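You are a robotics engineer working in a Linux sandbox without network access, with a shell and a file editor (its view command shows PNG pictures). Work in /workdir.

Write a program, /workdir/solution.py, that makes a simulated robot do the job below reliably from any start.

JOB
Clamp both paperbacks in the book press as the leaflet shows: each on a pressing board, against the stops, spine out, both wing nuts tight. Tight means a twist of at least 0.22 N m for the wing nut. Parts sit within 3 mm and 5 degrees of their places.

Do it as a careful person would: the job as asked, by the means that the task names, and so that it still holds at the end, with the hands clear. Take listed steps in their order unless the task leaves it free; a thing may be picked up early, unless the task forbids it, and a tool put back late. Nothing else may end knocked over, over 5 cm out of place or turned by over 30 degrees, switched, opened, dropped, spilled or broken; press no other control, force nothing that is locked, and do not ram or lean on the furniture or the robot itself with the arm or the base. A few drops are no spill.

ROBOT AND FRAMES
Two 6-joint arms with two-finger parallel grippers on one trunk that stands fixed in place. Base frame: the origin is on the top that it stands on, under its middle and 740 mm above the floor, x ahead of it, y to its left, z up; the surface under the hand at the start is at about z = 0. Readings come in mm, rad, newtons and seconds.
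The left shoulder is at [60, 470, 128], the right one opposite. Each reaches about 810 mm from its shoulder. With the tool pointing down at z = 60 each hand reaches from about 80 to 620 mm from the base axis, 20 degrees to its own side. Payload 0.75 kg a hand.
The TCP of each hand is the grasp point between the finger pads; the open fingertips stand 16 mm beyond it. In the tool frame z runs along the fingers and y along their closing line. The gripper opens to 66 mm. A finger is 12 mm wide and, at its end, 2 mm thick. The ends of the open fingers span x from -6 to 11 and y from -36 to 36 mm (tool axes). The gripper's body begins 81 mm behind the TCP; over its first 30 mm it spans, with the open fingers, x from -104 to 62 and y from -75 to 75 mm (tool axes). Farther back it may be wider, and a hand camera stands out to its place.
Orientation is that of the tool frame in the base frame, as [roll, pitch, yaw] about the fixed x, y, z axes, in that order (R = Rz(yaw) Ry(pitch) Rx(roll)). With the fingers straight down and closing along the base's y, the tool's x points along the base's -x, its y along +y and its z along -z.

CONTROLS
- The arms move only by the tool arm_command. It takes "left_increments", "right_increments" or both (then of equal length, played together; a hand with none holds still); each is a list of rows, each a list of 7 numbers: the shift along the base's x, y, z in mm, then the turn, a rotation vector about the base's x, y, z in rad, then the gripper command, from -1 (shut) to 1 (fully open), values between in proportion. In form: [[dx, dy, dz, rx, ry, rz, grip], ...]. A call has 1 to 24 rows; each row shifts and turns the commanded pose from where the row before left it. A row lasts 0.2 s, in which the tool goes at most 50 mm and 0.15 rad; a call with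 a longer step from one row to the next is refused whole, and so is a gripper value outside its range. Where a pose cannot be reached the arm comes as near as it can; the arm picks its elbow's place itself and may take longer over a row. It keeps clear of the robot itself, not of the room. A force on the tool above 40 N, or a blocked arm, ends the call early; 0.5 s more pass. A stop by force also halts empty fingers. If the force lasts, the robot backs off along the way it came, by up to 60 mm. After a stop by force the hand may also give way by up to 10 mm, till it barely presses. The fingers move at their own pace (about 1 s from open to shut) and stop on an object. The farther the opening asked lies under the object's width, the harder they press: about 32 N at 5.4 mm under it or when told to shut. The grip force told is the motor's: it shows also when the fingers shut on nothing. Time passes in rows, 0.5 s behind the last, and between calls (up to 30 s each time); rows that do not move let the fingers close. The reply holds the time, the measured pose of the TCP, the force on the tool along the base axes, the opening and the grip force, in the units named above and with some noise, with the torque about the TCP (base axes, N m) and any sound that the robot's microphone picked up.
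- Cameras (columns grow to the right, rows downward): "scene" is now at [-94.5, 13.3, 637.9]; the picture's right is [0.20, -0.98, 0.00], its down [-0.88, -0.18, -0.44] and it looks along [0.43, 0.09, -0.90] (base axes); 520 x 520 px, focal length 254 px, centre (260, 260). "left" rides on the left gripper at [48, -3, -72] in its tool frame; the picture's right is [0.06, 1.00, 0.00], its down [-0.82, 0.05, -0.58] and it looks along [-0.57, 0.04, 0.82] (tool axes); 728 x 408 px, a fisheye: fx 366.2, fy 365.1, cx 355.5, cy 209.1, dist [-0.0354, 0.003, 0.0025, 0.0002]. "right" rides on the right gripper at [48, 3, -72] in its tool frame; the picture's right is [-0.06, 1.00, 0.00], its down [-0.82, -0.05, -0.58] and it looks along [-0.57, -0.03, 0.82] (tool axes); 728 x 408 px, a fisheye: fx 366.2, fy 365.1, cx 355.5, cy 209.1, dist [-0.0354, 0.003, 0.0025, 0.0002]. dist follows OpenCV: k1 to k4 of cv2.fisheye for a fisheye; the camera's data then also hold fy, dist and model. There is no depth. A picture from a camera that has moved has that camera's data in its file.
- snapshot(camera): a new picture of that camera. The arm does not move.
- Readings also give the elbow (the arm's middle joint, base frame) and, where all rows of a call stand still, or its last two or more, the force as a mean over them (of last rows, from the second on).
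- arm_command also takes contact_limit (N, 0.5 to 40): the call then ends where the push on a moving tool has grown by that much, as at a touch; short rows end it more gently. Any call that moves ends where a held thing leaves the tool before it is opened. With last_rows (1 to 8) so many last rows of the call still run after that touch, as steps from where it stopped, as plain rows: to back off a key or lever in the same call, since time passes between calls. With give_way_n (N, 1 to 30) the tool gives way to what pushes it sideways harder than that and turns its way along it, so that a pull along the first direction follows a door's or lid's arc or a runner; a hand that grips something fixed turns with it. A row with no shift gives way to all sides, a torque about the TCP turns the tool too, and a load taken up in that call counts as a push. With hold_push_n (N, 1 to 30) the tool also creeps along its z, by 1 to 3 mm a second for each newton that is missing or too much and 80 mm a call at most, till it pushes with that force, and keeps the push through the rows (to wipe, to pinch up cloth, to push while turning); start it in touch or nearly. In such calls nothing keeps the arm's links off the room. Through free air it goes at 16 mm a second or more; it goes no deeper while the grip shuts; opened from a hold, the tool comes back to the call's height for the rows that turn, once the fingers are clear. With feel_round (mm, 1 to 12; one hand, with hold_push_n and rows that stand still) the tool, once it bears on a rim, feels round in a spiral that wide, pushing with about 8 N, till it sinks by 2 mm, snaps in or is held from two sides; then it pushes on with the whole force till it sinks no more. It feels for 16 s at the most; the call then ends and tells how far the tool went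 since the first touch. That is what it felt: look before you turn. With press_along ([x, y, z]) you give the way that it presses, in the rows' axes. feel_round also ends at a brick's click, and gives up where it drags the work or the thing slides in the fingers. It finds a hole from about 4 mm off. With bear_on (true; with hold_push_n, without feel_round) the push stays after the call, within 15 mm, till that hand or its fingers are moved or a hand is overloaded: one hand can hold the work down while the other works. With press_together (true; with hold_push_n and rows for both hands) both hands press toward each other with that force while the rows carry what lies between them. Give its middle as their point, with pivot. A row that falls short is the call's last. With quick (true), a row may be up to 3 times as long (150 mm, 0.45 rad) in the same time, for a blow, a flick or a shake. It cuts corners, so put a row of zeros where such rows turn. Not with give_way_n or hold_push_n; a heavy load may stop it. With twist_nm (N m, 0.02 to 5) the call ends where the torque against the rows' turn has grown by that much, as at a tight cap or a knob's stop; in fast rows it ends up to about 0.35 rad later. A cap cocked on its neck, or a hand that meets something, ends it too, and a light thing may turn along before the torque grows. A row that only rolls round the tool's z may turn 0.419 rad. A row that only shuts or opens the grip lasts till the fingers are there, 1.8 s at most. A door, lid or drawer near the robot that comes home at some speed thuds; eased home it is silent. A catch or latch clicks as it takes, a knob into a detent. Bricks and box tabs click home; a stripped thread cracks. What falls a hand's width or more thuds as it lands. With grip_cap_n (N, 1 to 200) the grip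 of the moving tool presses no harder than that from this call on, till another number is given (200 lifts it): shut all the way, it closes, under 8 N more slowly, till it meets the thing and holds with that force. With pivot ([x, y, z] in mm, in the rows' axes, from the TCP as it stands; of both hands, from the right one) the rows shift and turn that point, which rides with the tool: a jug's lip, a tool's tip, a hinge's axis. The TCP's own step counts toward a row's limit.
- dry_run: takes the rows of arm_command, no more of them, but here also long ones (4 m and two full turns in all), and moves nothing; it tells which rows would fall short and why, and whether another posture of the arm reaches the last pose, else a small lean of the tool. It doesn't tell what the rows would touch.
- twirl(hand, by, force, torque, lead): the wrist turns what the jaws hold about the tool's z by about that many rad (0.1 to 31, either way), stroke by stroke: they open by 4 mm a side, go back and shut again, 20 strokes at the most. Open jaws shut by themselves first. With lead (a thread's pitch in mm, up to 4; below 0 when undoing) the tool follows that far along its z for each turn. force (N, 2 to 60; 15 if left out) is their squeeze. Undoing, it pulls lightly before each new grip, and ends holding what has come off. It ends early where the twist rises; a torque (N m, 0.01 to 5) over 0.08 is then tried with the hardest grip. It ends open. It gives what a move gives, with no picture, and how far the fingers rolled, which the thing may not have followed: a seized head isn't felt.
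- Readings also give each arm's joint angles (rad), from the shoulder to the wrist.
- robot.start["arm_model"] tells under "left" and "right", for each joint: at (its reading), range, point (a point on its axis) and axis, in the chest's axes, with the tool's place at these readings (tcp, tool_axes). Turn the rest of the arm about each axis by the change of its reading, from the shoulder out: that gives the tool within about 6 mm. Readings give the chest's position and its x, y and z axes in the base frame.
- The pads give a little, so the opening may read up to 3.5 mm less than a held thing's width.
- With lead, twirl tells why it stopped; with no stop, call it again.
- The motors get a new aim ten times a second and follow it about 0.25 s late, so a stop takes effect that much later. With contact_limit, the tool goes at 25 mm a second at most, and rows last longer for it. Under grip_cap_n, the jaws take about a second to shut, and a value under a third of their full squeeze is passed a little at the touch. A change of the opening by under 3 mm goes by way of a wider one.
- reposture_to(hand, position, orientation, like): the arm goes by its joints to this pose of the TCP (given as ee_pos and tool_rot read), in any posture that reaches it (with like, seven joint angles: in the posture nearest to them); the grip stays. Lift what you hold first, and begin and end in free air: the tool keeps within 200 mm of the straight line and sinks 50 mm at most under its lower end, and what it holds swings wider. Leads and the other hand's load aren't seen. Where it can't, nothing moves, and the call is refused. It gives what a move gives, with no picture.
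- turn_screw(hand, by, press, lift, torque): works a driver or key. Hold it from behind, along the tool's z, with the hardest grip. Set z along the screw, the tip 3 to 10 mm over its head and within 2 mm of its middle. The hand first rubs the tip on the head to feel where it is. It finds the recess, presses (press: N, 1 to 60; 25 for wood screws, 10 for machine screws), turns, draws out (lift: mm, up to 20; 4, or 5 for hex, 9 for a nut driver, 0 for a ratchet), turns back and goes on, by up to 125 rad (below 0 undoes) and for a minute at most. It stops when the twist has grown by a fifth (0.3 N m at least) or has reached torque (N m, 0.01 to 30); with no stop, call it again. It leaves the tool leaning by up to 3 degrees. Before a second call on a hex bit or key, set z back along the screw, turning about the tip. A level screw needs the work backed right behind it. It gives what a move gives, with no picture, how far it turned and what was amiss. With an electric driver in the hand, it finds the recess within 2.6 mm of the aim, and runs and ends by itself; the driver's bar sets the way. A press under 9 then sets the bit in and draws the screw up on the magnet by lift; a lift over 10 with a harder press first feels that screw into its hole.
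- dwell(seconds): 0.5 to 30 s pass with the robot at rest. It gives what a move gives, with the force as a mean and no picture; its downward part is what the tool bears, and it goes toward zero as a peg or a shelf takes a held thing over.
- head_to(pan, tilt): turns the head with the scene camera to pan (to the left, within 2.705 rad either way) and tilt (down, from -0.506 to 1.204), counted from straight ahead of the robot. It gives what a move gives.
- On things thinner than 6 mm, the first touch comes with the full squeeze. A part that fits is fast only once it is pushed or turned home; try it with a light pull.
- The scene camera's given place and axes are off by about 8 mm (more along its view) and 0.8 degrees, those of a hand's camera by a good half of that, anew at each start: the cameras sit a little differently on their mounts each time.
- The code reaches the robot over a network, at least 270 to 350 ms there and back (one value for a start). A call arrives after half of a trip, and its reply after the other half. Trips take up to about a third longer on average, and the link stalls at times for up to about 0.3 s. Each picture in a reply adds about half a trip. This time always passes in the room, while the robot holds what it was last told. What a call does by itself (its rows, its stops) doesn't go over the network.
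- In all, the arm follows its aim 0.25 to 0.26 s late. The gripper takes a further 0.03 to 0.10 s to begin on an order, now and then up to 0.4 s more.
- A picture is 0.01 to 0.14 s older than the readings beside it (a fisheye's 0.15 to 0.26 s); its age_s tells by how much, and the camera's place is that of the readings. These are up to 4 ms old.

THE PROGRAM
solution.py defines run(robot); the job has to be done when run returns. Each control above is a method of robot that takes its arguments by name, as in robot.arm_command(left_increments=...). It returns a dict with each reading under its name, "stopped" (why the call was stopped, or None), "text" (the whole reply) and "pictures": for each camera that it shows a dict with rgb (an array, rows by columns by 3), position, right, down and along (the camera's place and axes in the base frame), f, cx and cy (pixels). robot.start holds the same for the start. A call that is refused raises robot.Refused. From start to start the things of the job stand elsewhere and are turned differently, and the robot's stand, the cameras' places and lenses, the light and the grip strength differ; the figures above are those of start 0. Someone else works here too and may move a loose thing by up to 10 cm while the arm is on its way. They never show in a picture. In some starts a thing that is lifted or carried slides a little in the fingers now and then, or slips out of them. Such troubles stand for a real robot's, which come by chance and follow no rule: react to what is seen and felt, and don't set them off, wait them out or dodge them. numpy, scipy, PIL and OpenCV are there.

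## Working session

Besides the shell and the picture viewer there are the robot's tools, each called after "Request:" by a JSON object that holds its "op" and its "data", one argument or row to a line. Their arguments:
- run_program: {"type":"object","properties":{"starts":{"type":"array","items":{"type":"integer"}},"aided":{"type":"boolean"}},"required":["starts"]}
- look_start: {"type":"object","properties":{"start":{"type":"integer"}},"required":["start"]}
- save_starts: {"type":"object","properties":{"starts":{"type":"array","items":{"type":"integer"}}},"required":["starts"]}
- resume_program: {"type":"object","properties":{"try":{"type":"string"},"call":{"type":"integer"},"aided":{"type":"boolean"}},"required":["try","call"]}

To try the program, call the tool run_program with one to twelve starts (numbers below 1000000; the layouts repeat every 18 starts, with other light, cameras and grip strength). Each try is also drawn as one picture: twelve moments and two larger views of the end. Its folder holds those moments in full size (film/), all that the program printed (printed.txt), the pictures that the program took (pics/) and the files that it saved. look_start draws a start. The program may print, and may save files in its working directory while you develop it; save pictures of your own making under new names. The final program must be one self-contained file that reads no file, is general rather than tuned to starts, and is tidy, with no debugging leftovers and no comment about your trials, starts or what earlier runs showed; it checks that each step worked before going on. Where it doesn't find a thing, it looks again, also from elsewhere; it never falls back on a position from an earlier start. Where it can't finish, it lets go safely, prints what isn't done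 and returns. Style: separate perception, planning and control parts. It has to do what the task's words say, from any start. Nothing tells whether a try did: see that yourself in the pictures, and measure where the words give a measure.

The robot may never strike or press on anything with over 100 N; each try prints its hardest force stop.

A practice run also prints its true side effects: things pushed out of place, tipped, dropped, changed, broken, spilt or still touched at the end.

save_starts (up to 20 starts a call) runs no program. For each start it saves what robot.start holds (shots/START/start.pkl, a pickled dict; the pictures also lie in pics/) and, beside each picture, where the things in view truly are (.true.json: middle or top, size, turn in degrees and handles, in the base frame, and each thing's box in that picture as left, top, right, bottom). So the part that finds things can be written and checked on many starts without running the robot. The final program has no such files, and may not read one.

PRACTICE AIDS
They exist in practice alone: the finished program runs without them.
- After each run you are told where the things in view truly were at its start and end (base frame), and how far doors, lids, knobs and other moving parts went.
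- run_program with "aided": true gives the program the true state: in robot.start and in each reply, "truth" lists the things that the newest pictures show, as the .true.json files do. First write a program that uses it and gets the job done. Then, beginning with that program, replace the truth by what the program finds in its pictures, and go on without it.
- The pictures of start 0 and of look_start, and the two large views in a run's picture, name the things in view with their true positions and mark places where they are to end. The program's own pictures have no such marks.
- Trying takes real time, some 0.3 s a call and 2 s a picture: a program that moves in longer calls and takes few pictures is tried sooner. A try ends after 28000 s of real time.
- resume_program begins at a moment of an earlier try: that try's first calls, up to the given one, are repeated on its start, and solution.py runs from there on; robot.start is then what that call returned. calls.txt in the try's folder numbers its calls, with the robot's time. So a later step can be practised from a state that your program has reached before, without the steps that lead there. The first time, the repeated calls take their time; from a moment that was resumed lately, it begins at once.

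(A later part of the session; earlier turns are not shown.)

```bash
cd /workdir && cat src/c_vision.py src/e_world.py
```

```text
# ============================================================================
# Perception: matching shapes with pictures
# ============================================================================

# A colour runs from pale to deep in log(red / green) and log(blue / green), against the table's,
# within a width; then come the middle and the width of its log(brightness).
COLOURS = {
    "blue": ((-0.20, 0.28), (-0.60, 0.55), 0.08, -0.7, 1.6),
    "green": ((-0.28, -0.27), (-0.42, -0.45), 0.13, -0.7, 1.6),
    "pink": ((0.24, 0.07), (0.42, 0.12), 0.075, -0.5, 1.6),
    "board": ((0.21, -0.34), (0.30, -0.50), 0.08, -0.1, 0.6),
    "wood": ((0.22, -0.19), (0.28, -0.26), 0.07, -0.9, 0.7),
    "brass": ((0.22, -0.9), (0.50, -1.9), 0.2, -0.9, 1.8),
    "finger": ((0.0, 0.0), (0.0, 0.1), 0.3, -2.2, 0.9),
    "table": ((0.01, -0.01), (-0.02, 0.04), 0.06, -0.1, 0.38),
}


def log_colours(rgb):
    red, green, blue = np.moveaxis(np.log(cv2.GaussianBlur(np.float32(rgb), (0, 0), 0.6) + 4), 2, 0)
    return np.dstack([red - green, blue - green, green])


def table_colour(rgb):
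    """The commonest bright and nearly grey colour."""
    colours = log_colours(rgb)[::3, ::3].reshape(-1, 3)
    colours = colours[np.abs(colours[:, :2]).max(1) < 0.25]
    return np.median(colours[colours[:, 2] >= np.percentile(colours[:, 2], 75)], axis=0)


class Picture:
    """A camera picture with its lens."""

    def __init__(self, data, white):
        self.data, self.image = data, np.float32(data["rgb"])
        self.colours = log_colours(data["rgb"]) - white
        self.focal = np.array([data["f"], data.get("fy", data["f"])])
        self.centre = np.array([data["cx"], data["cy"]])
        rows, columns = np.indices(self.image.shape[:2])
        self.clear = np.float32(np.hypot(columns - self.centre[0], rows - self.centre[1]) < 375)
        self.clear[:4] = self.clear[-4:] = self.clear[:, :4] = self.clear[:, -4:] = 0
        self.memory = {}

    @property
    def given_pose(self):
        u, _, vt = np.linalg.svd(np.column_stack([self.data[axis] for axis in ("right", "down", "along")]))
        return from_axes(*(u @ vt).T, self.data["position"])

    def stretch(self, angle):
        return np.polyval([*self.data["dist"][::-1], 1], angle ** 2)

    def project(self, points):
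        if "dist" in self.data:
            off = np.hypot(points[..., 0], points[..., 1]) + 1e-9
            angle = np.minimum(np.arctan2(off, points[..., 2]), 1.7)
            scale = angle * self.stretch(angle) / off
        else:
            scale = 1 / np.maximum(points[..., 2], 1)
        return points[..., :2] * scale[..., None] * self.focal + self.centre

    def ray(self, pixel):
        plane = (pixel - self.centre) / self.focal
        off = np.linalg.norm(plane)
        angle = np.arctan(off)
        for _ in range(8 if "dist" in self.data else 0):
            angle = off / self.stretch(angle)
        return np.append(np.sin(angle) * unit(plane), np.cos(angle))

    @staticmethod
    def sample(image, pixels):
        layout = pixels.shape[:-1] + image.shape[2:]
        if not pixels.size:
            return np.zeros(layout)
        return cv2.remap(image, np.float32(pixels).reshape(len(pixels), -1, 2), None, cv2.INTER_LINEAR).reshape(layout)

    def cover(self, points):
        """Leaves out what lies behind the convex body with these corners."""
        pairs = np.array(list(itertools.combinations(points, 2)))
        between = np.linspace(pairs[:, 0], pairs[:, 1], 5).reshape(-1, 3)
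        outline = cv2.convexHull(np.int32(np.round(self.project(between))))
        cv2.fillConvexPoly(self.clear, outline, 0)
        cv2.polylines(self.clear, [outline], True, 0, 9)

    def tint(self, colour):
        """How well each pixel has this colour, from 0 to 1."""
        if colour not in self.memory:
            pale, deep, width, brightness, latitude = COLOURS[colour]
            off, run = self.colours[..., :2] - pale, np.subtract(deep, pale)
            off -= np.clip(off @ run / (run @ run), 0, 1)[..., None] * run
            distance = (off ** 2).sum(2) / width ** 2 + ((self.colours[..., 2] - brightness) / latitude) ** 2
            self.memory[colour] = np.float32(1 / (1 + (distance / 1.6) ** 3))
        return self.memory[colour]

    def slopes(self, colour, blur):
        """The colour's gradient at a scale, 1 on a clean border, and whether the pixel counts."""
        if (colour, blur) not in self.memory:
            weight, smooth = (cv2.GaussianBlur(layer, (0, 0), blur) for layer in (self.clear, self.tint(colour) * self.clear))
            down, across = np.gradient(smooth / np.maximum(weight, 0.02))
            layers = np.dstack([2.5 * blur * across, 2.5 * blur * down, np.ones_like(down)])
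            self.memory[colour, blur] = np.float32(layers * self.clear[..., None])
        return self.memory[colour, blur]


def screened(points, eye, boxes, slack):
    """Which points lie behind one of the boxes, as seen from the eye."""
    way = eye - points
    way = np.where(np.abs(way) < 1e-9, 1e-9, way)[:, None]
    a, b = (boxes[:, 0] + slack - points[:, None]) / way, (boxes[:, 1] - slack - points[:, None]) / way
    enter, leave = np.minimum(a, b).max(2), np.maximum(a, b).min(2)
    return ((enter < leave) & (leave > 0) & (enter < 1)).any(1)


class Sighting:
    """The edges that a shape shows at a pose in the camera's frame, and how they move with it."""

    def __init__(self, picture, shape, pose, screens=(), outline_only=False):
        self.picture, self.shape, self.pose = picture, shape, pose
        eye, edges = inverse(pose)[:3, 3], shape.edges
        view = unit(eye - edges[:, :3])
        one, other = (edges[:, 6:9] * view).sum(1), (edges[:, 9:12] * view).sum(1)
        outline = one * other < 0
        keep = np.where(edges[:, 12] > 0, outline, np.maximum(one, other) > 0.05)
        outline &= edges[:, 13] > 0
        keep &= outline | (not outline_only)
        keep[keep] = ~screened(edges[keep, :3], eye, shape.boxes, 0.4)
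        for screen, place in screens:
            there = inverse(place)
            keep[keep] = ~screened(carry(there @ pose, edges[keep, :3]), there[:3, 3], screen.boxes, 0.2)
        edges, self.outline = edges[keep], outline[keep]
        nudges = [shift(0, 0, 0)] + [from_twist(step) for step in np.diag([1e-2] * 3 + [1e-4] * 3)]
        self.pixels, *moved = picture.project(np.array([carry(pose @ nudge, edges[:, :3]) for nudge in nudges]))
        self.motion = np.stack(moved - self.pixels, axis=2) / ([1e-2] * 3 + [1e-4] * 3)
        self.along = unit((self.motion[..., :3] * edges[:, None, 3:6]).sum(2))
        outward = (self.motion[..., :3] * (edges[:, None, 6:9] + edges[:, None, 9:12])).sum(2)
        self.normals = self.along[:, ::-1] * (1, -1)
        self.normals *= np.where((self.normals * outward).sum(1) < 0, -1, 1)[:, None]
        self.rates = (self.motion * self.normals[..., None]).sum(1)
        self.clear = picture.sample(picture.clear, self.pixels) > 0.9

    def span(self, root):
        """By how many pixels the edges move under twists with this root of their covariance."""
        return np.sqrt(((self.rates @ root) ** 2).sum(1).mean())

    def contrast(self, twists, blur):
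        """For each twist, the evidence that the colour ends at the outline."""
        chosen = np.flatnonzero(self.outline)[::self.outline.sum() // 110 + 1]
        moves = (np.float32(twists) @ np.float32(self.motion[chosen].reshape(-1, 6).T)).reshape(len(twists), -1, 2)
        slopes = self.picture.sample(self.picture.slopes(self.shape.colour, blur), moves + np.float32(self.pixels[chosen]))
        weights = np.column_stack([-self.normals[chosen], np.full(len(chosen), -0.1)])
        return slopes.reshape(len(twists), -1) @ np.float32(weights.ravel()) / max(len(chosen), 1)

    def steepness(self, places):
        """How fast the picture changes across each edge sample, at places half a pixel apart."""
        lines = self.pixels[:, None] + np.r_[places[0] - 0.5, places, places[-1] + 0.5][:, None] * self.normals[:, None]
        profile = sum(self.picture.sample(self.picture.image, lines + side * self.along[:, None]) for side in (-1.5, 0, 1.5)) / 3
        return np.linalg.norm(profile[:, 2:] - profile[:, :-2], axis=2), self.picture.sample(self.picture.clear, lines[:, 1:-1]) > 0.9

    def offsets(self, reach):
        """For each edge sample, how far off the likeliest edge lies in the picture, and its strength."""
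        places = np.arange(-2 * reach - 0.5, 2 * reach + 0.6, 0.5)
        steep, clear = self.steepness(places)
        before, here, after, places = steep[:, :-2], steep[:, 1:-1], steep[:, 2:], places[1:-1]
        peaks = (here >= before) & (here > after) & clear[:, 1:-1]
        merit = peaks * here / (here + 25) * np.exp(-0.5 * (places / reach) ** 2)
        best = np.arange(len(merit)), merit.argmax(1)
        bend = np.minimum(before[best] - 2 * here[best] + after[best], -1e-6)
        offsets = places[best[1]] + 0.5 * np.clip(0.5 * (before[best] - after[best]) / bend, -1, 1)
        return offsets, np.clip((here[best] - 3) / 12, 0, 1) * (merit[best] > 0) * self.clear


def anneal(merit, span, count):
    """The best of random draws from a unit normal that close in till they move the picture by about a pixel."""
    generator, best, scale = np.random.default_rng(0), np.zeros((1, 6)), 1.0
    while True:
        draws = np.vstack([best, best[generator.integers(len(best), size=count)] + scale * generator.normal(size=(count, 6))])
        merits = merit(draws, span * scale) - 0.003 * (draws ** 2).sum(1)
        best = draws[np.argsort(-merits)[:max(4, count // 100)]]
        if span * scale < 2.5:
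            return merits.max(), best[0]
        scale /= 2


def search(picture, shape, pose, covariance, screens=(), count=2400):
    """The pose within the covariance whose outline follows the shape's colour best."""
    sighting, root = Sighting(picture, shape, pose, screens, True), np.linalg.cholesky(covariance)
    if len(sighting.pixels) < 6:
        return -1.0, pose
    size = np.abs(np.linalg.det(np.cov(sighting.pixels.T))) ** 0.25

    def merit(draws, span):
        return sighting.contrast(draws @ root.T, 2 ** int(np.log2(np.clip(min(span, size) / 2.5, 1, 16))))

    best, draw = anneal(merit, sighting.span(root), count)
    return best * min(len(sighting.pixels) / 60, 1), pose @ from_twist(root @ draw)


def align(picture, shape, pose, covariance, screens=()):
    """The pose a few pixels off at which the most edges of any colour lie under the shape's."""
    sighting, root = Sighting(picture, shape, pose, screens), np.linalg.cholesky(covariance)
    if sighting.clear.sum() < 6:
        return pose
    root = root * min(1, 6 / sighting.span(root))
    steep, clear = sighting.steepness(np.arange(-20, 20.1, 0.5))
    edges = np.float32(np.where(clear, steep / (steep + 10), 0.3)[sighting.clear])
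    rates = np.float32(sighting.rates[sighting.clear] @ root)

    def merit(draws, span):
        columns = np.clip(np.float32(2 * draws) @ rates.T + 40.5, 0, 80).astype(int)
        return cv2.blur(edges, (2 * int(span / 2) + 1, 1))[np.arange(len(edges)), columns].mean(1)

    return pose @ from_twist(root @ anneal(merit, sighting.span(root), 1200)[1])


class Fit:
    """A shape's pose refined on the picture's edges, with what the picture says about it."""

    def __init__(self, picture, shape, pose, expected, covariance, screens=(), reaches=(4, 3, 2, 2, 1.5, 1.5, 1.2)):
        stiffness = np.linalg.inv(covariance)
        for reach in reaches:
            sighting = Sighting(picture, shape, pose, screens)
            offsets, strength = sighting.offsets(reach)
            pull, step = stiffness @ to_twist(inverse(pose) @ expected), np.zeros(6)
            strength = strength * 2.5 * min(1, 80 / max(strength.sum(), 1))
            for _ in range(4):
                misses = offsets - sighting.rates @ step
                weights = strength / (1 + (2 * misses / reach) ** 2) ** 2
                self.information = sighting.rates.T @ (sighting.rates * weights[:, None])
                step = np.linalg.solve(self.information + stiffness, sighting.rates.T @ (weights * offsets) + pull)
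            pose = pose @ from_twist(step)
        self.pose, self.gradient = pose, sighting.rates.T @ (weights * (offsets - sighting.rates @ step))
        self.surprise = to_twist(inverse(pose) @ expected) @ stiffness @ to_twist(inverse(pose) @ expected)
        self.count = int(sighting.clear.sum())
        border = sighting.outline & sighting.clear
        telling, hits = border if shape.glossy else sighting.clear, (np.abs(misses) < 1) & (strength > 0.2 * strength.max(initial=1e-6))
        self.share, self.contrast = hits[telling].sum() / max(telling.sum(), 1), 0.0
        if shape.colour and border.any():
            inside, outside = (picture.sample(picture.tint(shape.colour), sighting.pixels[border] + side * sighting.normals[border])
                               for side in (-1.8, 1.8))
            self.contrast = float((inside - outside).mean())
        self.merit, self.support = self.share * self.contrast * min(self.count, 90), self.count * (self.share - 0.5)
        self.good = self.count >= 20 and self.share > 0.55 and self.contrast > (0.04 if self.support > 25 else 0.12)


def match(picture, shape, expected, covariance, screens=()):
    """Finds a shape about its expected pose in the camera's frame."""
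    _, pose = search(picture, shape, expected, covariance, screens)
    _, pose = search(picture, shape, pose, covariance / 16, screens, 800)
    starts = [pose, align(picture, shape, pose, covariance, screens), align(picture, shape, expected, covariance, screens)]
    fits = [Fit(picture, shape, start, expected, covariance, screens) for start in starts]
    return max(fits, key=lambda fit: (fit.good, fit.support - fit.surprise))


def blobs(picture, camera, shape, height, most):
    """Places at a height over the table where the picture has much of a shape's colour."""
    size = np.sort(np.ptp(shape.bounds, axis=0))[1] * picture.focal[0] / (camera[2, 3] * 1.3)
    density = cv2.GaussianBlur(picture.tint(shape.colour) * picture.clear, (0, 0), max(1.5, size / 3))
    window = np.ones((2 * int(size / 2) + 5,) * 2)
    peaks = np.argwhere((density == cv2.dilate(density, window)) & (density > 0.06))
    places = []
    for row, column in peaks[np.argsort(-density[tuple(peaks.T)])]:
        ray = camera[:3, :3] @ picture.ray(np.array([column, row]))
        place = camera[:3, 3] + ray * (height - camera[2, 3]) / min(ray[2], -1e-3)
        if -60 < place[0] < 760 and abs(place[1]) < 680 and np.hypot(*place[:2]) > 50:
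            places.append(place)
    return places[:most]


def discover(picture, camera, shape, rests, screens=(), askew=1.0, most=8):
    """Fits of a shape that lies anywhere in view, about so many degrees off one of these resting poses, the best first."""
    middle, trials = shape.bounds.mean(0), []
    size = np.linalg.norm(np.ptp(shape.bounds, axis=0))
    for rest in rests:
        centre = carry(rest, middle)
        doubt = spread((size / 10, size / 10, 3 + askew), (askew, askew, 7), inverse(rest) @ shift(centre))
        for place, yaw in itertools.product(blobs(picture, camera, shape, centre[2], most), np.arange(0, 360, 20) * DEG):
            pose = inverse(camera) @ shift(place) @ turn(yaw * Z) @ shift(-centre) @ rest
            trials.append((*search(picture, shape, pose, doubt, screens, 250), doubt))
    fits, tried = [], []
    for _, pose, doubt in sorted(trials, key=lambda trial: -trial[0]):
        gaps = [separation(pose, other) for other in tried]
        if len(tried) < 12 and all(distance > size / 8 or angle > 0.5 for distance, angle in gaps):
            tried.append(pose)
            fits.append(match(picture, shape, pose, doubt / 2, screens))
    return sorted(fits, key=lambda fit: -fit.merit)


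def title_first(picture, pose):
    """A book's pose in the camera's frame, turned over if the title on its spine isn't at the -x end."""
    spine = np.array([[(end * x, -BOOK_WIDTH / 2, z) for x in range(8, 53, 2) for z in (-2, 0, 2)] for end in (-1, 1)])
    busy = picture.sample(np.float32(picture.colours[..., 2]), picture.project(carry(pose, spine))).std(1)
    return pose if busy[0] > busy[1] else pose @ turn(np.pi * Y)


def rack_under(green, pink):
    """The pose of the parts holder if the books at these poses stand in it, else None."""
    across = (pink - green)[:3, 3]
    normals = [np.sign(book[:3, 2] @ across) * book[:3, 2] for book in (green, pink)]
    if abs(np.linalg.norm(across) - 55) > 12 or max(angle_between(normal, across) for normal in normals) > 0.35:
        return None
    frame = flat(*(green + pink)[:2, 3] / 2, 0, np.arctan2(*np.sum(normals, axis=0)[1::-1]))
    return frame @ shift(*-np.mean(list(RACK_SLOTS.values()), axis=0), 0)


def find_leaflet(picture, camera):
    """The pose of a sheet with three rows of three dark drawings, or None."""
    brightness = np.float32(picture.colours[..., 2])
    darkness = cv2.morphologyEx(brightness, cv2.MORPH_BLACKHAT, np.ones((25, 25)))
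    ink = cv2.GaussianBlur(np.clip(darkness / 0.4, 0, 1), (0, 0), 1.5)
    places = np.array(list(itertools.product(range(300, 800, 8), range(-500, 500, 8), [0])))
    marks = np.vstack([leaflet_marks(0, 0), leaflet_marks(-52, -22), leaflet_marks(52, -22)])
    best, found = 0.62, None
    for yaw in np.arange(-150, -29, 5) * DEG:
        points = carry(inverse(camera), places[:, None] + carry(turn(yaw * Z), marks))
        seen = picture.sample(ink, picture.project(points))
        merit = seen[:, :9].mean(1) - seen[:, 9:].mean(1)
        if merit.max() > best:
            best, found = merit.max(), flat(*places[merit.argmax()], yaw)
    return found


def clutter_shape(picture, camera, bare, leaflet):
    """The wall, which meets the table in a dark line, and whatever stands before it beside the leaflet, in the base frame."""
    shape, depths = Shape(), np.arange(520, 801, 10)
    strips = [y for y in range(-690, 700, 30) if leaflet is None or abs(y - leaflet[1, 3]) > 280]
    points = np.array([np.outer(depths, X) + y * Y for y in strips])
    lines = cv2.morphologyEx(np.float32(picture.colours[..., 2]), cv2.MORPH_BLACKHAT, np.ones((9, 1)))
    darkness = (bare(points) * picture.sample(lines, picture.project(carry(inverse(camera), points)))).sum(0)
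    wall = depths[(darkness * (depths > 660)).argmax()] - 20
    shape.solid((wall, -700, 0), (wall + 40, 700, 500))
    for y, free in zip(strips, bare(points) & (depths < wall)):
        shape.solid((depths[free].max(initial=510) + 5, y - 15, 0), (wall + 40, y + 15, 105))
    return shape


# ============================================================================
# Perception: one estimate of the things and of the arms' and cameras' errors
# ============================================================================

class World:
    """A Kalman filter over poses. Each error is a twist in the frame of its own pose.

    A hand's true pose is that of its joint readings plus constant offsets, moved by
    a slack that changes as the arm moves. The pose of a thing that a hand or the press
    carries is kept in the carrier's frame.
    """

    SLACK = spread(0.9, 0.22)
    PICTURE = spread(0.15, 0.12)

    def __init__(self, drives):
        self.drives, self.values, self.slots, self.covariance = drives, {}, {}, np.zeros((0, 0))
        self.carrier, self.last = {}, {}
        self.put("scene", np.eye(4), spread((8, 8, 14), 0.9))
        for hand, drive in drives.items():
            self.put((hand, "offsets"), np.zeros(6), np.diag(np.array([0.8, 1.0, 1.2, 2.2, 2.0, 3.0]) * DEG) ** 2)
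            self.put((hand, "slack"), np.eye(4), self.SLACK)
            self.put((hand, "mount"), MOUNTS[hand], spread(4.5, 0.5))
            self.last[hand] = drive.arm.tool(drive.joints)

    @property
    def things(self):
        return [key for key in self.values if isinstance(key, Thing)]

    def put(self, key, value, covariance):
        """Sets a value afresh, with no ties to the others."""
        if key not in self.slots:
            self.slots[key] = slice(len(self.covariance), len(self.covariance) + 6)
            self.covariance = np.pad(self.covariance, (0, 6))
        slot = self.slots[key]
        self.covariance[slot] = self.covariance[:, slot] = 0
        self.values[key], self.covariance[slot, slot] = value, covariance

    def doubt(self, key, covariance):
        self.covariance[self.slots[key], self.slots[key]] += covariance

    def upright(self, thing, mm, degrees):
        """A covariance along and about the base's axes at a thing's middle, in the thing's frame."""
        pose = self.pose(thing)
        return spread(mm, degrees, inverse(pose) @ shift(carry(pose, thing.shape.bounds.mean(0))))

    def catch_up(self):
        """Lets the slack of each hand fade and renew with the way that it has gone."""
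        for hand, drive in self.drives.items():
            now, key = drive.arm.tool(drive.joints), (hand, "slack")
            distance, angle = separation(now, self.last[hand])
            kept = np.exp(-distance / 120 - angle / 0.6)
            self.values[key], self.last[hand] = from_twist(kept * to_twist(self.values[key])), now
            self.covariance[self.slots[key]] *= kept
            self.covariance[:, self.slots[key]] *= kept
            self.doubt(key, (1 - kept ** 2) * self.SLACK + (distance > 0) * spread(0.25, 0.05))

    def tool(self, hand):
        self.catch_up()
        drive = self.drives[hand]
        return drive.arm.tool(drive.joints + self.values[hand, "offsets"]) @ self.values[hand, "slack"]

    def joints_for(self, hand, poses):
        """The joint readings at which the tool truly has these poses, and the reach left over."""
        joints, spare = self.drives[hand].arm.solve(np.asarray(poses) @ inverse(self.values[hand, "slack"]))
        return joints - self.values[hand, "offsets"], spare

    def pose(self, thing):
        """Where a thing, or the tool of a named hand, is in the base frame."""
        if thing in HANDS:
            return self.tool(thing)
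        require(thing in self.values, f"the {thing.name} is lost from sight")
        return self.pose(self.carrier[thing]) @ self.values[thing] if thing in self.carrier else self.values[thing]

    def held(self, hand):
        return next((thing for thing, carrier in self.carrier.items() if carrier == hand), None)

    def holder(self, thing):
        return self.carrier[thing] if self.carrier.get(thing) in HANDS else None

    def place(self, thing, pose, mm, degrees, carrier=None):
        """Takes a thing to be at a pose in the base frame, or in that of its carrier."""
        self.carrier.pop(thing, None)
        if carrier:
            self.carrier[thing] = carrier
        self.put(thing, pose, np.zeros((6, 6)))
        self.doubt(thing, self.upright(thing, mm, degrees))

    def forget(self, thing):
        self.carrier.pop(thing, None)
        self.values.pop(thing, None)

    def effect(self, key, pose):
        """How the errors move a pose whose own error has this key, as base-frame twists."""
        rates = np.zeros((6, len(self.covariance)))
        rates[:, self.slots[key]] = adjoint(pose)
        return rates

    def effects(self, thing):
        """How all errors move a thing or a named hand's tool."""
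        if thing in HANDS:
            drive, rates = self.drives[thing], self.effect((thing, "slack"), self.tool(thing))
            rates[:, self.slots[thing, "offsets"]] = drive.arm.screws(drive.joints + self.values[thing, "offsets"])
            return rates
        return self.effect(thing, self.pose(thing)) + (self.effects(self.carrier[thing]) if thing in self.carrier else 0)

    def camera(self, name, picture):
        if name == "scene":
            return picture.given_pose @ self.values[name]
        return self.tool(name) @ self.values[name, "mount"]

    def relation(self, name, picture, thing):
        """A thing's pose in a camera's frame, and how the errors move it in its own frame."""
        camera, pose = self.camera(name, picture), self.pose(thing)
        rates = self.effect(name, camera) if name == "scene" else self.effect((name, "mount"), camera) + self.effects(name)
        return inverse(camera) @ pose, adjoint(inverse(pose)) @ (self.effects(thing) - rates)

    def weigh(self, fit, relation):
        """The fit's pull on the errors, its gain, and how unlikely it is."""
        expected, rates = relation
        prior = rates @ self.covariance @ rates.T + self.PICTURE
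        gain = np.linalg.inv(np.eye(6) + fit.information @ prior)
        pull = gain @ (fit.information @ to_twist(inverse(expected) @ fit.pose) + fit.gradient)
        return pull, gain @ fit.information, pull @ prior @ pull

    def absorb(self, fit, name, picture, thing):
        """Takes in the fit of a thing, or of a named hand's fingers."""
        total = np.zeros(len(self.covariance))
        for _ in range(3):
            expected, rates = self.relation(name, picture, thing)
            pull, gain, _ = self.weigh(fit, (expected, rates))
            step = self.covariance @ rates.T @ (pull + gain @ rates @ total) - total
            total += step
            for key, value in self.values.items():
                part = step[self.slots[key]]
                self.values[key] = value + part if value.ndim == 1 else value @ from_twist(part)
        shared = self.covariance @ rates.T
        self.covariance -= shared @ gain @ shared.T
        self.covariance = (self.covariance + self.covariance.T) / 2
```

```bash
cd /workdir && cat src/e2_eyes.py src/d_kin.py src/g_route.py
```

```text
class Eyes:
    """Takes pictures and keeps the world's estimate up with them."""

    def __init__(self, link, world):
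        self.link, self.world = link, world
        self.doubtful, self.refuted = {}, collections.defaultdict(list)
        pictures = link.readings["pictures"]
        self.white = {name: table_colour(data["rgb"]) for name, data in pictures.items()}

    def picture(self, name, mask=True):
        picture = Picture(self.link.call("snapshot", camera=name)["pictures"][name], self.white[name])
        picture.name, world = name, self.world
        if name == "scene":
            camera = inverse(world.camera(name, picture))
            for hand, drive in world.drives.items():
                for shape, pose in drive.arm.links(drive.joints + world.values[hand, "offsets"], 38.0):
                    picture.cover(carry(camera @ pose, list(itertools.product(*shape.bounds.T))))
        elif mask:
            for side in (-1, 1):
                picture.cover(carry(inverse(world.values[name, "mount"]), on_finger(FINGER, world.drives[name].gap, side)))
        return picture

    def screens(self, picture, but=()):
        """What may hide a thing from the camera, with poses in the camera's frame."""
        world = self.world
        solids = [(thing.shape, world.pose(thing)) for thing in world.things if thing not in but]
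        solids += [(hand_shape(round(drive.gap)), world.tool(hand)) for hand, drive in world.drives.items() if hand != picture.name]
        camera = inverse(world.camera(picture.name, picture))
        return [(shape, camera @ pose) for shape, pose in solids]

    def check_fingers(self, hand):
        """Finds where the camera sits on a hand from the outline of the open fingers."""
        picture = self.picture(hand, mask=False)
        expected, rates = self.world.relation(hand, picture, hand)
        doubt = 2 * rates @ self.world.covariance @ rates.T + spread(0.3, 0.2)
        fit = match(picture, fingers_shape(self.world.drives[hand].gap), expected, doubt)
        if fit.share > 0.7:
            self.world.absorb(fit, hand, picture, hand)
        return fit.share > 0.7

    def taken(self, thing, pose, sight=0 * Z):
        """Whether another thing of the same kind is at this pose, or a loose one on this line of sight through it."""
        middle = thing.shape.bounds.mean(0)
        for other in self.world.things:
            if other is not thing and other.name == thing.name:
                off = carry(pose - self.world.pose(other), middle)
                off -= (other not in self.world.carrier) * (off @ sight) * sight
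                if np.linalg.norm(off) < 25 or clearance(thing.shape, pose, other.shape, self.world.pose(other)) < -2:
                    return True
        return False

    def see(self, picture, thing, roving=True):
        """Looks for a thing about where it should be; if roving, also where it may have got to."""
        world, screens = self.world, self.screens(picture, [thing])
        expected, rates = relation = world.relation(picture.name, picture, thing)
        doubt = 2 * rates @ world.covariance @ rates.T + spread(0.5, 0.4)
        if world.holder(thing):
            leeway = spread((4, 1, 4), (2, 10, 2), inverse(world.values[thing]))
        elif thing in world.carrier:
            leeway = world.upright(thing, (6, 6, 4), (3, 3, 4))
        else:
            leeway = world.upright(thing, (40, 40, 4), (2.5, 2.5, 15))
        fit = match(picture, thing.shape, expected, doubt, screens)
        if roving and (fit.share < 0.75 or not fit.good):
            wider = match(picture, thing.shape, expected, doubt + leeway, screens)
            if wider.good and wider.support > max(fit.support + 12, 10):
                fit = wider
        if not fit.good or self.taken(thing, world.camera(picture.name, picture) @ fit.pose):
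            return None
        if world.weigh(fit, relation)[2] > 25:
            sure = fit.support >= 10 if thing in world.carrier else fit.share > 0.78 and fit.count > min(len(thing.shape.edges) / 7, 130)
            if not (roving and sure):
                return None
            world.doubt(thing, leeway)
        world.absorb(fit, picture.name, picture, thing)
        return fit

    def see_turn(self, picture, nut):
        """Finds how far a nut on its stud is turned, if the picture shows it at another turn than expected."""
        world, screens = self.world, self.screens(picture, [nut])
        expected, _ = world.relation(picture.name, picture, nut)
        doubt = spread((2, 2, 1), (1, 1, 10))
        fits = [match(picture, nut.shape, expected @ turn(angle * Z), doubt, screens) for angle in np.arange(6) * 30 * DEG]
        best = max(fits, key=lambda fit: (fit.good, fit.share))
        if best.good and best.share > max(fits[0].share + 0.1, 0.62):
            world.values[nut] = world.values[nut] @ turn(yaw_of(inverse(expected) @ best.pose) * Z)
            world.doubt(nut, world.upright(nut, (0, 0, 0.3), (0, 0, 5)))

    def look(self, name, *things, besides=()):
        """Takes a picture and tells whether the things are all seen in it; others are used if they show."""
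        picture = self.picture(name)
        for thing in things:
            if thing.spins and thing in self.world.carrier and not self.world.holder(thing):
                self.see_turn(picture, thing)
        seen = [self.see(picture, thing) for thing in things]
        for thing in besides:
            self.see(picture, thing, roving=False)
        return all(seen)

    def find(self, picture, things, floors=(10.0,), askew=1.0):
        """Searches the whole picture for things of one kind that aren't known, resting at about these heights."""
        world, missing = self.world, [thing for thing in things if thing not in self.world.values]
        if not missing:
            return
        camera, shape, screens = world.camera(picture.name, picture), things[0].shape, self.screens(picture)
        rests = [shift(floor * Z) @ rest for floor in floors for rest in things[0].rests + things[0].tumbles * (askew > 1)]
        refuted = self.refuted[things[0].name] * (picture.name == "scene")
        solids = [(other.shape, world.pose(other)) for other in world.things if other.rests]
        for fit in discover(picture, camera, shape, rests, screens, askew):
            middle = carry(fit.pose, shape.bounds.mean(0))
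            sight, plain = camera[:3, :3] @ unit(middle), fit.good and fit.share >= 0.7 and fit.count >= 40
            plain &= all(np.linalg.norm(np.cross(point - camera[:3, 3], sight)) > 25 for point in refuted)
            if not missing or not plain or self.taken(missing[0], camera @ fit.pose, sight):
                continue
            room = min((clearance(shape, camera @ fit.pose, *solid) for solid in solids), default=np.inf)
            if room > -7:
                thing, pose = missing.pop(0), title_first(picture, fit.pose) if shape.colour in BOOK_THICK else fit.pose
                world.place(thing, camera @ pose, (40, 40, 11), (3, 3, 10))
                world.absorb(Fit(picture, shape, pose, pose, spread(8, 4), screens), picture.name, picture, thing)
                pixels = picture.focal[0] * np.ptp(shape.bounds[:, 0]) / np.linalg.norm(middle)
                self.doubtful[thing] = pixels < 32 or (picture.name == "scene" and room < 5)

    def vague(self, thing):
        """Whether a loose thing was too small or too close to others, where it was found, to tell how it lies."""
        return thing in self.world.values and thing not in self.world.carrier and self.doubtful[thing]

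    def bare_table(self, picture, margin, but=()):
        """A test of where this scene picture shows nothing but the table and these things, with so many pixels round it."""
        camera = inverse(self.world.camera("scene", picture))
        bare = cv2.medianBlur(np.uint8(picture.tint("table") > 0.3), 3)
        for thing in but:
            outline = cv2.convexHull(np.int32(picture.project(carry(camera @ self.world.pose(thing), thing.shape.hull))))
            cv2.polylines(cv2.fillConvexPoly(bare, outline, 1), [outline], True, 1, 5)
        bare = cv2.erode(cv2.morphologyEx(bare, cv2.MORPH_OPEN, np.ones((9, 9))), np.ones((2 * margin + 1,) * 2))
        bare[[0, -1]] = bare[:, [0, -1]] = 0

        def test(points):
            pixels = np.clip(picture.project(carry(camera, points)) + 0.5, 0, np.subtract(bare.shape[::-1], 1)).astype(int)
            return bare[pixels[..., 1], pixels[..., 0]] > 0

        return test


class Kinematics:
    """Closed-form model of one arm, taken from the robot's own description of it.

    Its joint angles are the readings with their signs made alike for both arms.
    """

    def __init__(self, model, chest):
        self.used = [i for i, axis in enumerate(model["axis"]) if any(axis)]
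        frame, axes, points = shift(chest), [], []
        for i in self.used:
            axis, point = unit(model["axis"][i]), np.array(model["point"][i])
            axes.append(frame[:3, :3] @ axis)
            points.append(carry(frame, point))
            frame = frame @ turn(-model["at"][i] * axis, point)
        tool = frame @ from_axes(*model["tool_axes"], model["tcp"])
        self.signs = np.sign(np.sum(axes, axis=1))
        self.limits = np.sort(np.array(model["range"])[self.used] * self.signs[:, None])
        self.shoulder = points[1]
        self.upper = (points[2] - points[1]) * (1, 0, 1)
        self.fore = np.linalg.norm(points[4] - points[2])
        self.hand = np.linalg.norm(tool[:3, 3] - points[4])
        self.flange = np.round(tool[:3, :3])
        self.span, self.crook = np.linalg.norm(self.upper) + self.fore, np.arctan2(self.upper[0], self.upper[2])

    def frames(self, joints):
        """Poses of the six links, each with its origin on its joint, and of the tool."""
        frame, result = shift(self.shoulder), []
        offsets = (0 * Z, 0 * Z, self.upper, 0 * Z, self.fore * Z, 0 * Z)
        for angle, axis, offset in zip(joints, (Z, Y, Y, Z, Y, Z), offsets):
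            frame = frame @ shift(offset) @ turn(angle * axis)
            result.append(frame)
        return result + [frame @ from_axes(*self.flange.T, self.hand * Z)]

    def tool(self, joints):
        return self.frames(joints)[-1]

    def links(self, joints, half_width):
        """The solids of the upper arm, the forearm and the wrist."""
        frames = self.frames(joints)
        poses, lengths = (frames[1] @ turn(self.crook * Y), frames[2], frames[4]), (self.span - self.fore, self.fore, self.hand - 140)
        return [(limb_shape(length, half_width), pose) for length, pose in zip(lengths, poses)]

    def screws(self, joints):
        """Base-frame twists of the tool for a unit turn of each joint, as columns."""
        return np.column_stack([adjoint(frame)[:, column] for frame, column in zip(self.frames(joints), (5, 4, 4, 5, 4, 5))])

    def solve(self, poses):
        """Elbow-up joint angles for one pose or many, and the reach that is left over."""
        poses = np.asarray(poses)
        arm = poses[..., :3, 3] - self.hand * poses[..., :3, 2] - self.shoulder
        radius, length = np.hypot(arm[..., 0], arm[..., 1]), np.linalg.norm(arm, axis=-1)
        upper = np.linalg.norm(self.upper)
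        bend = np.arccos(np.clip((length ** 2 - upper ** 2 - self.fore ** 2) / (2 * upper * self.fore), -1, 1))
        rise = np.arctan2(radius, arm[..., 2]) - np.arctan2(self.fore * np.sin(bend), upper + self.fore * np.cos(bend))
        heading = np.arctan2(arm[..., 1], arm[..., 0])
        forearm = Rotation.from_euler("ZY", np.stack([heading, rise + bend], -1)).as_matrix()
        wrist = np.swapaxes(forearm, -1, -2) @ poses[..., :3, :3] @ self.flange.T
        joints = np.stack([heading, rise - self.crook, bend + self.crook,
                           np.arctan2(wrist[..., 1, 2], wrist[..., 0, 2]),
                           np.arccos(np.clip(wrist[..., 2, 2], -1, 1)),
                           np.arctan2(wrist[..., 2, 1], -wrist[..., 2, 0])], -1)
        return joints, self.span - length

    def room(self, joints):
        """The least distance of any joint from its end stops."""
        return np.minimum(joints - self.limits[:, 0], self.limits[:, 1] - joints).min(-1)

    def can_follow(self, path):
        """Whether a path of joint angles has no jump, meets no end stop and never has the elbow straight."""
        return np.abs(np.diff(path, axis=0)).max() < 0.3 and self.room(path).min() > 0 and path[:, 2].min() > self.crook + 0.1


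# ============================================================================
# Planning: room to move
# ============================================================================

def box_distance(points, boxes):
    """The least distance of the points from the boxes; below 0 if one is inside."""
    out = np.abs(points[:, None] - boxes.mean(1)) - np.ptp(boxes, axis=1) / 2
    return (np.linalg.norm(np.maximum(out, 0), axis=2) + np.minimum(out.max(2), 0)).min()


def clearance(shape, pose, other, other_pose, enough=40.0):
    """The distance between two solids, up to what is enough."""
    least, relative = enough, inverse(other_pose) @ pose
    for one, two, seen in ((shape, other, relative), (other, shape, inverse(relative))):
        points = carry(seen, one.hull)
        points = points[((points > two.bounds[0] - enough) & (points < two.bounds[1] + enough)).all(1)]
        if len(points):
            least = min(least, box_distance(points, two.boxes))
    return least


class Router:
    """Finds free ways for an arm among the things, the robot's body and the other arm."""

    SPARE_REACH, SPARE_ANGLE = 24.0, 0.1

    def __init__(self, world):
        self.world, self.body = world, body_shape([drive.arm.shoulder for drive in world.drives.values()])
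        self.forearm = limb_shape(world.drives["left"].arm.fore)

    def limbs(self, hand, joints, gap, load=()):
        """The solids of an arm at these readings; load holds shapes with their poses in the tool frame."""
        frames = self.world.drives[hand].arm.frames(joints + self.world.values[hand, "offsets"])
        tool = frames[-1] @ self.world.values[hand, "slack"]
        return [(hand_shape(round(gap)), tool), (self.forearm, frames[2])] + [(shape, tool @ pose) for shape, pose in load]

    def load(self, hand, droop=0.0):
        """The held thing in the tool frame; if it is held far from its middle, also as it would hang after drooping."""
        thing = self.world.held(hand)
        if not thing:
            return []
        pose = self.world.values[thing]
        overhang = carry(pose, thing.shape.bounds.mean(0))[0]
        angles = {0.0, -droop * np.sign(overhang) * (abs(overhang) > 60)}
        return [(thing.shape, turn(angle * Y) @ pose) for angle in angles]

    def obstacles(self, but=(), beside=None):
        """The solids in the room; with a hand named, also the arm that works beside it."""
        world = self.world
        solids = [(thing.shape, world.pose(thing)) for thing in world.things if thing not in but and not world.holder(thing)]
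        for hand, drive in world.drives.items():
            if beside not in (hand, None):
                solids += self.limbs(hand, drive.joints, drive.gap, self.load(hand))
        return solids + [(self.body, np.eye(4))]

    @staticmethod
    def room(solids, obstacles, floor=0.0):
        heights = [carry(pose, shape.hull)[:, 2].min() - floor for shape, pose in solids]
        return min(heights + [clearance(*solid, *obstacle) for solid in solids for obstacle in obstacles])

    def allows(self, hand, joints, spare):
        within = self.world.drives[hand].arm.room(joints) > self.SPARE_ANGLE
        return (spare > self.SPARE_REACH) & within & (joints[..., 4] > 0.25) & (np.abs(joints[..., 3]) < 2.2)

    def line(self, hand, start, goal):
        """Joint readings along the straight way between two tool poses."""
        distance, angle = separation(start, goal)
        count = int(max(distance / 6, angle / 0.04)) + 2
        return self.world.joints_for(hand, [blend(start, goal, share) for share in np.linspace(0, 1, count)])[0]

    def drawn_in(self, hand, pose):
        """A tool pose moved towards the shoulder as far as the arm's reach asks."""
        inward = unit((self.world.drives[hand].arm.shoulder - carry(pose, -200 * Z)) * (1, 1, 0))
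        poses = np.array([shift(drawn * inward) @ pose for drawn in range(0, 300, 4)])
        return poses[np.argmax(self.world.joints_for(hand, poses)[1] > self.SPARE_REACH)]

    def way_out(self, hand, pose, height, aside):
        """The way from a tool pose up to a height and then aside towards the arm's shoulder, as legs."""
        top = self.drawn_in(hand, shift(max(height - pose[2, 3], 0) * Z) @ pose)
        outward = np.sign(self.world.drives[hand].arm.shoulder[1]) * Y
        return [self.line(hand, pose, top), self.line(hand, top, self.drawn_in(hand, shift(aside * outward) @ top))]

    def plain_corners(self, hand, start, end):
        """Joint readings to pass between two others: none, or the arm folded."""
        middle = (start + end) / 2
        return [[], [np.array([middle[0], -0.45, 1.75, 0, 1.75, middle[5]])]]

    def far_corners(self, hand, start, end):
        """Joint readings over the table to pass between two others, with the wrist rolled before or after."""
        side = np.sign(self.world.drives[hand].arm.shoulder[1])
        places = itertools.product((280, 420), side * np.array([-100, 120]), (240, 340))
        corners = [self.world.joints_for(hand, self.drawn_in(hand, pointing(place, Y, -Z)))[0] for place in places]
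        return [[np.append(corner[:5], roll)] for corner in corners for roll in (start[5], end[5])]

    def ways(self, hand, goal, corners):
        """Ways to a tool pose as legs of joint readings: direct, over ever greater heights, and round by the shoulder."""
        arm, ways = self.world.drives[hand].arm, []
        for aside, height in itertools.product((0, 130), (0, 200, 260, 320, 380)):
            out, back = (self.way_out(hand, pose, height, aside) for pose in (self.world.tool(hand), goal))
            for between in corners(hand, out[-1][-1], back[-1][-1]):
                marks = [out[-1][-1], *between, back[-1][-1]]
                across = [np.linspace(a, b, int(np.abs(a - b).max() / 0.03) + 2) for a, b in zip(marks, marks[1:])]
                legs = out + across + [leg[::-1] for leg in back[::-1]]
                ways.append([leg for leg in legs if np.ptp(leg, axis=0).max() > 1e-4] or legs[-1:])
        return [legs for legs in ways if all(map(arm.can_follow, legs))]

    def route(self, hand, goal, droop=0.0):
        """The first way to a tool pose that keeps the widest margin; None if all are too tight."""
        drive, obstacles, load = self.world.drives[hand], self.obstacles(beside=hand), self.load(hand, droop)

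        @functools.cache
        def room_and_place(joints):
            joints = np.array(joints)
            return self.room(self.limbs(hand, joints, drive.gap, load), obstacles, 25.0), drive.arm.tool(joints)[:3, 3]

        ends = [room_and_place(tuple(joints)) for joints in (drive.joints, self.world.joints_for(hand, goal)[0])]

        def free(joints, margin):
            room, place = room_and_place(tuple(joints))
            return room >= min([margin] + [near - 3 + margin / 160 * np.linalg.norm(place - end) for near, end in ends])

        for corners, margins in ((self.plain_corners, (25, 15)), (self.far_corners, (15,)), (self.plain_corners, (8,)), (self.far_corners, (8,))):
            for margin, legs in itertools.product(margins, self.ways(hand, goal, corners)):
                if all(free(joints, margin) for leg in legs for joints in leg[::3]):
                    return legs
        return None
```

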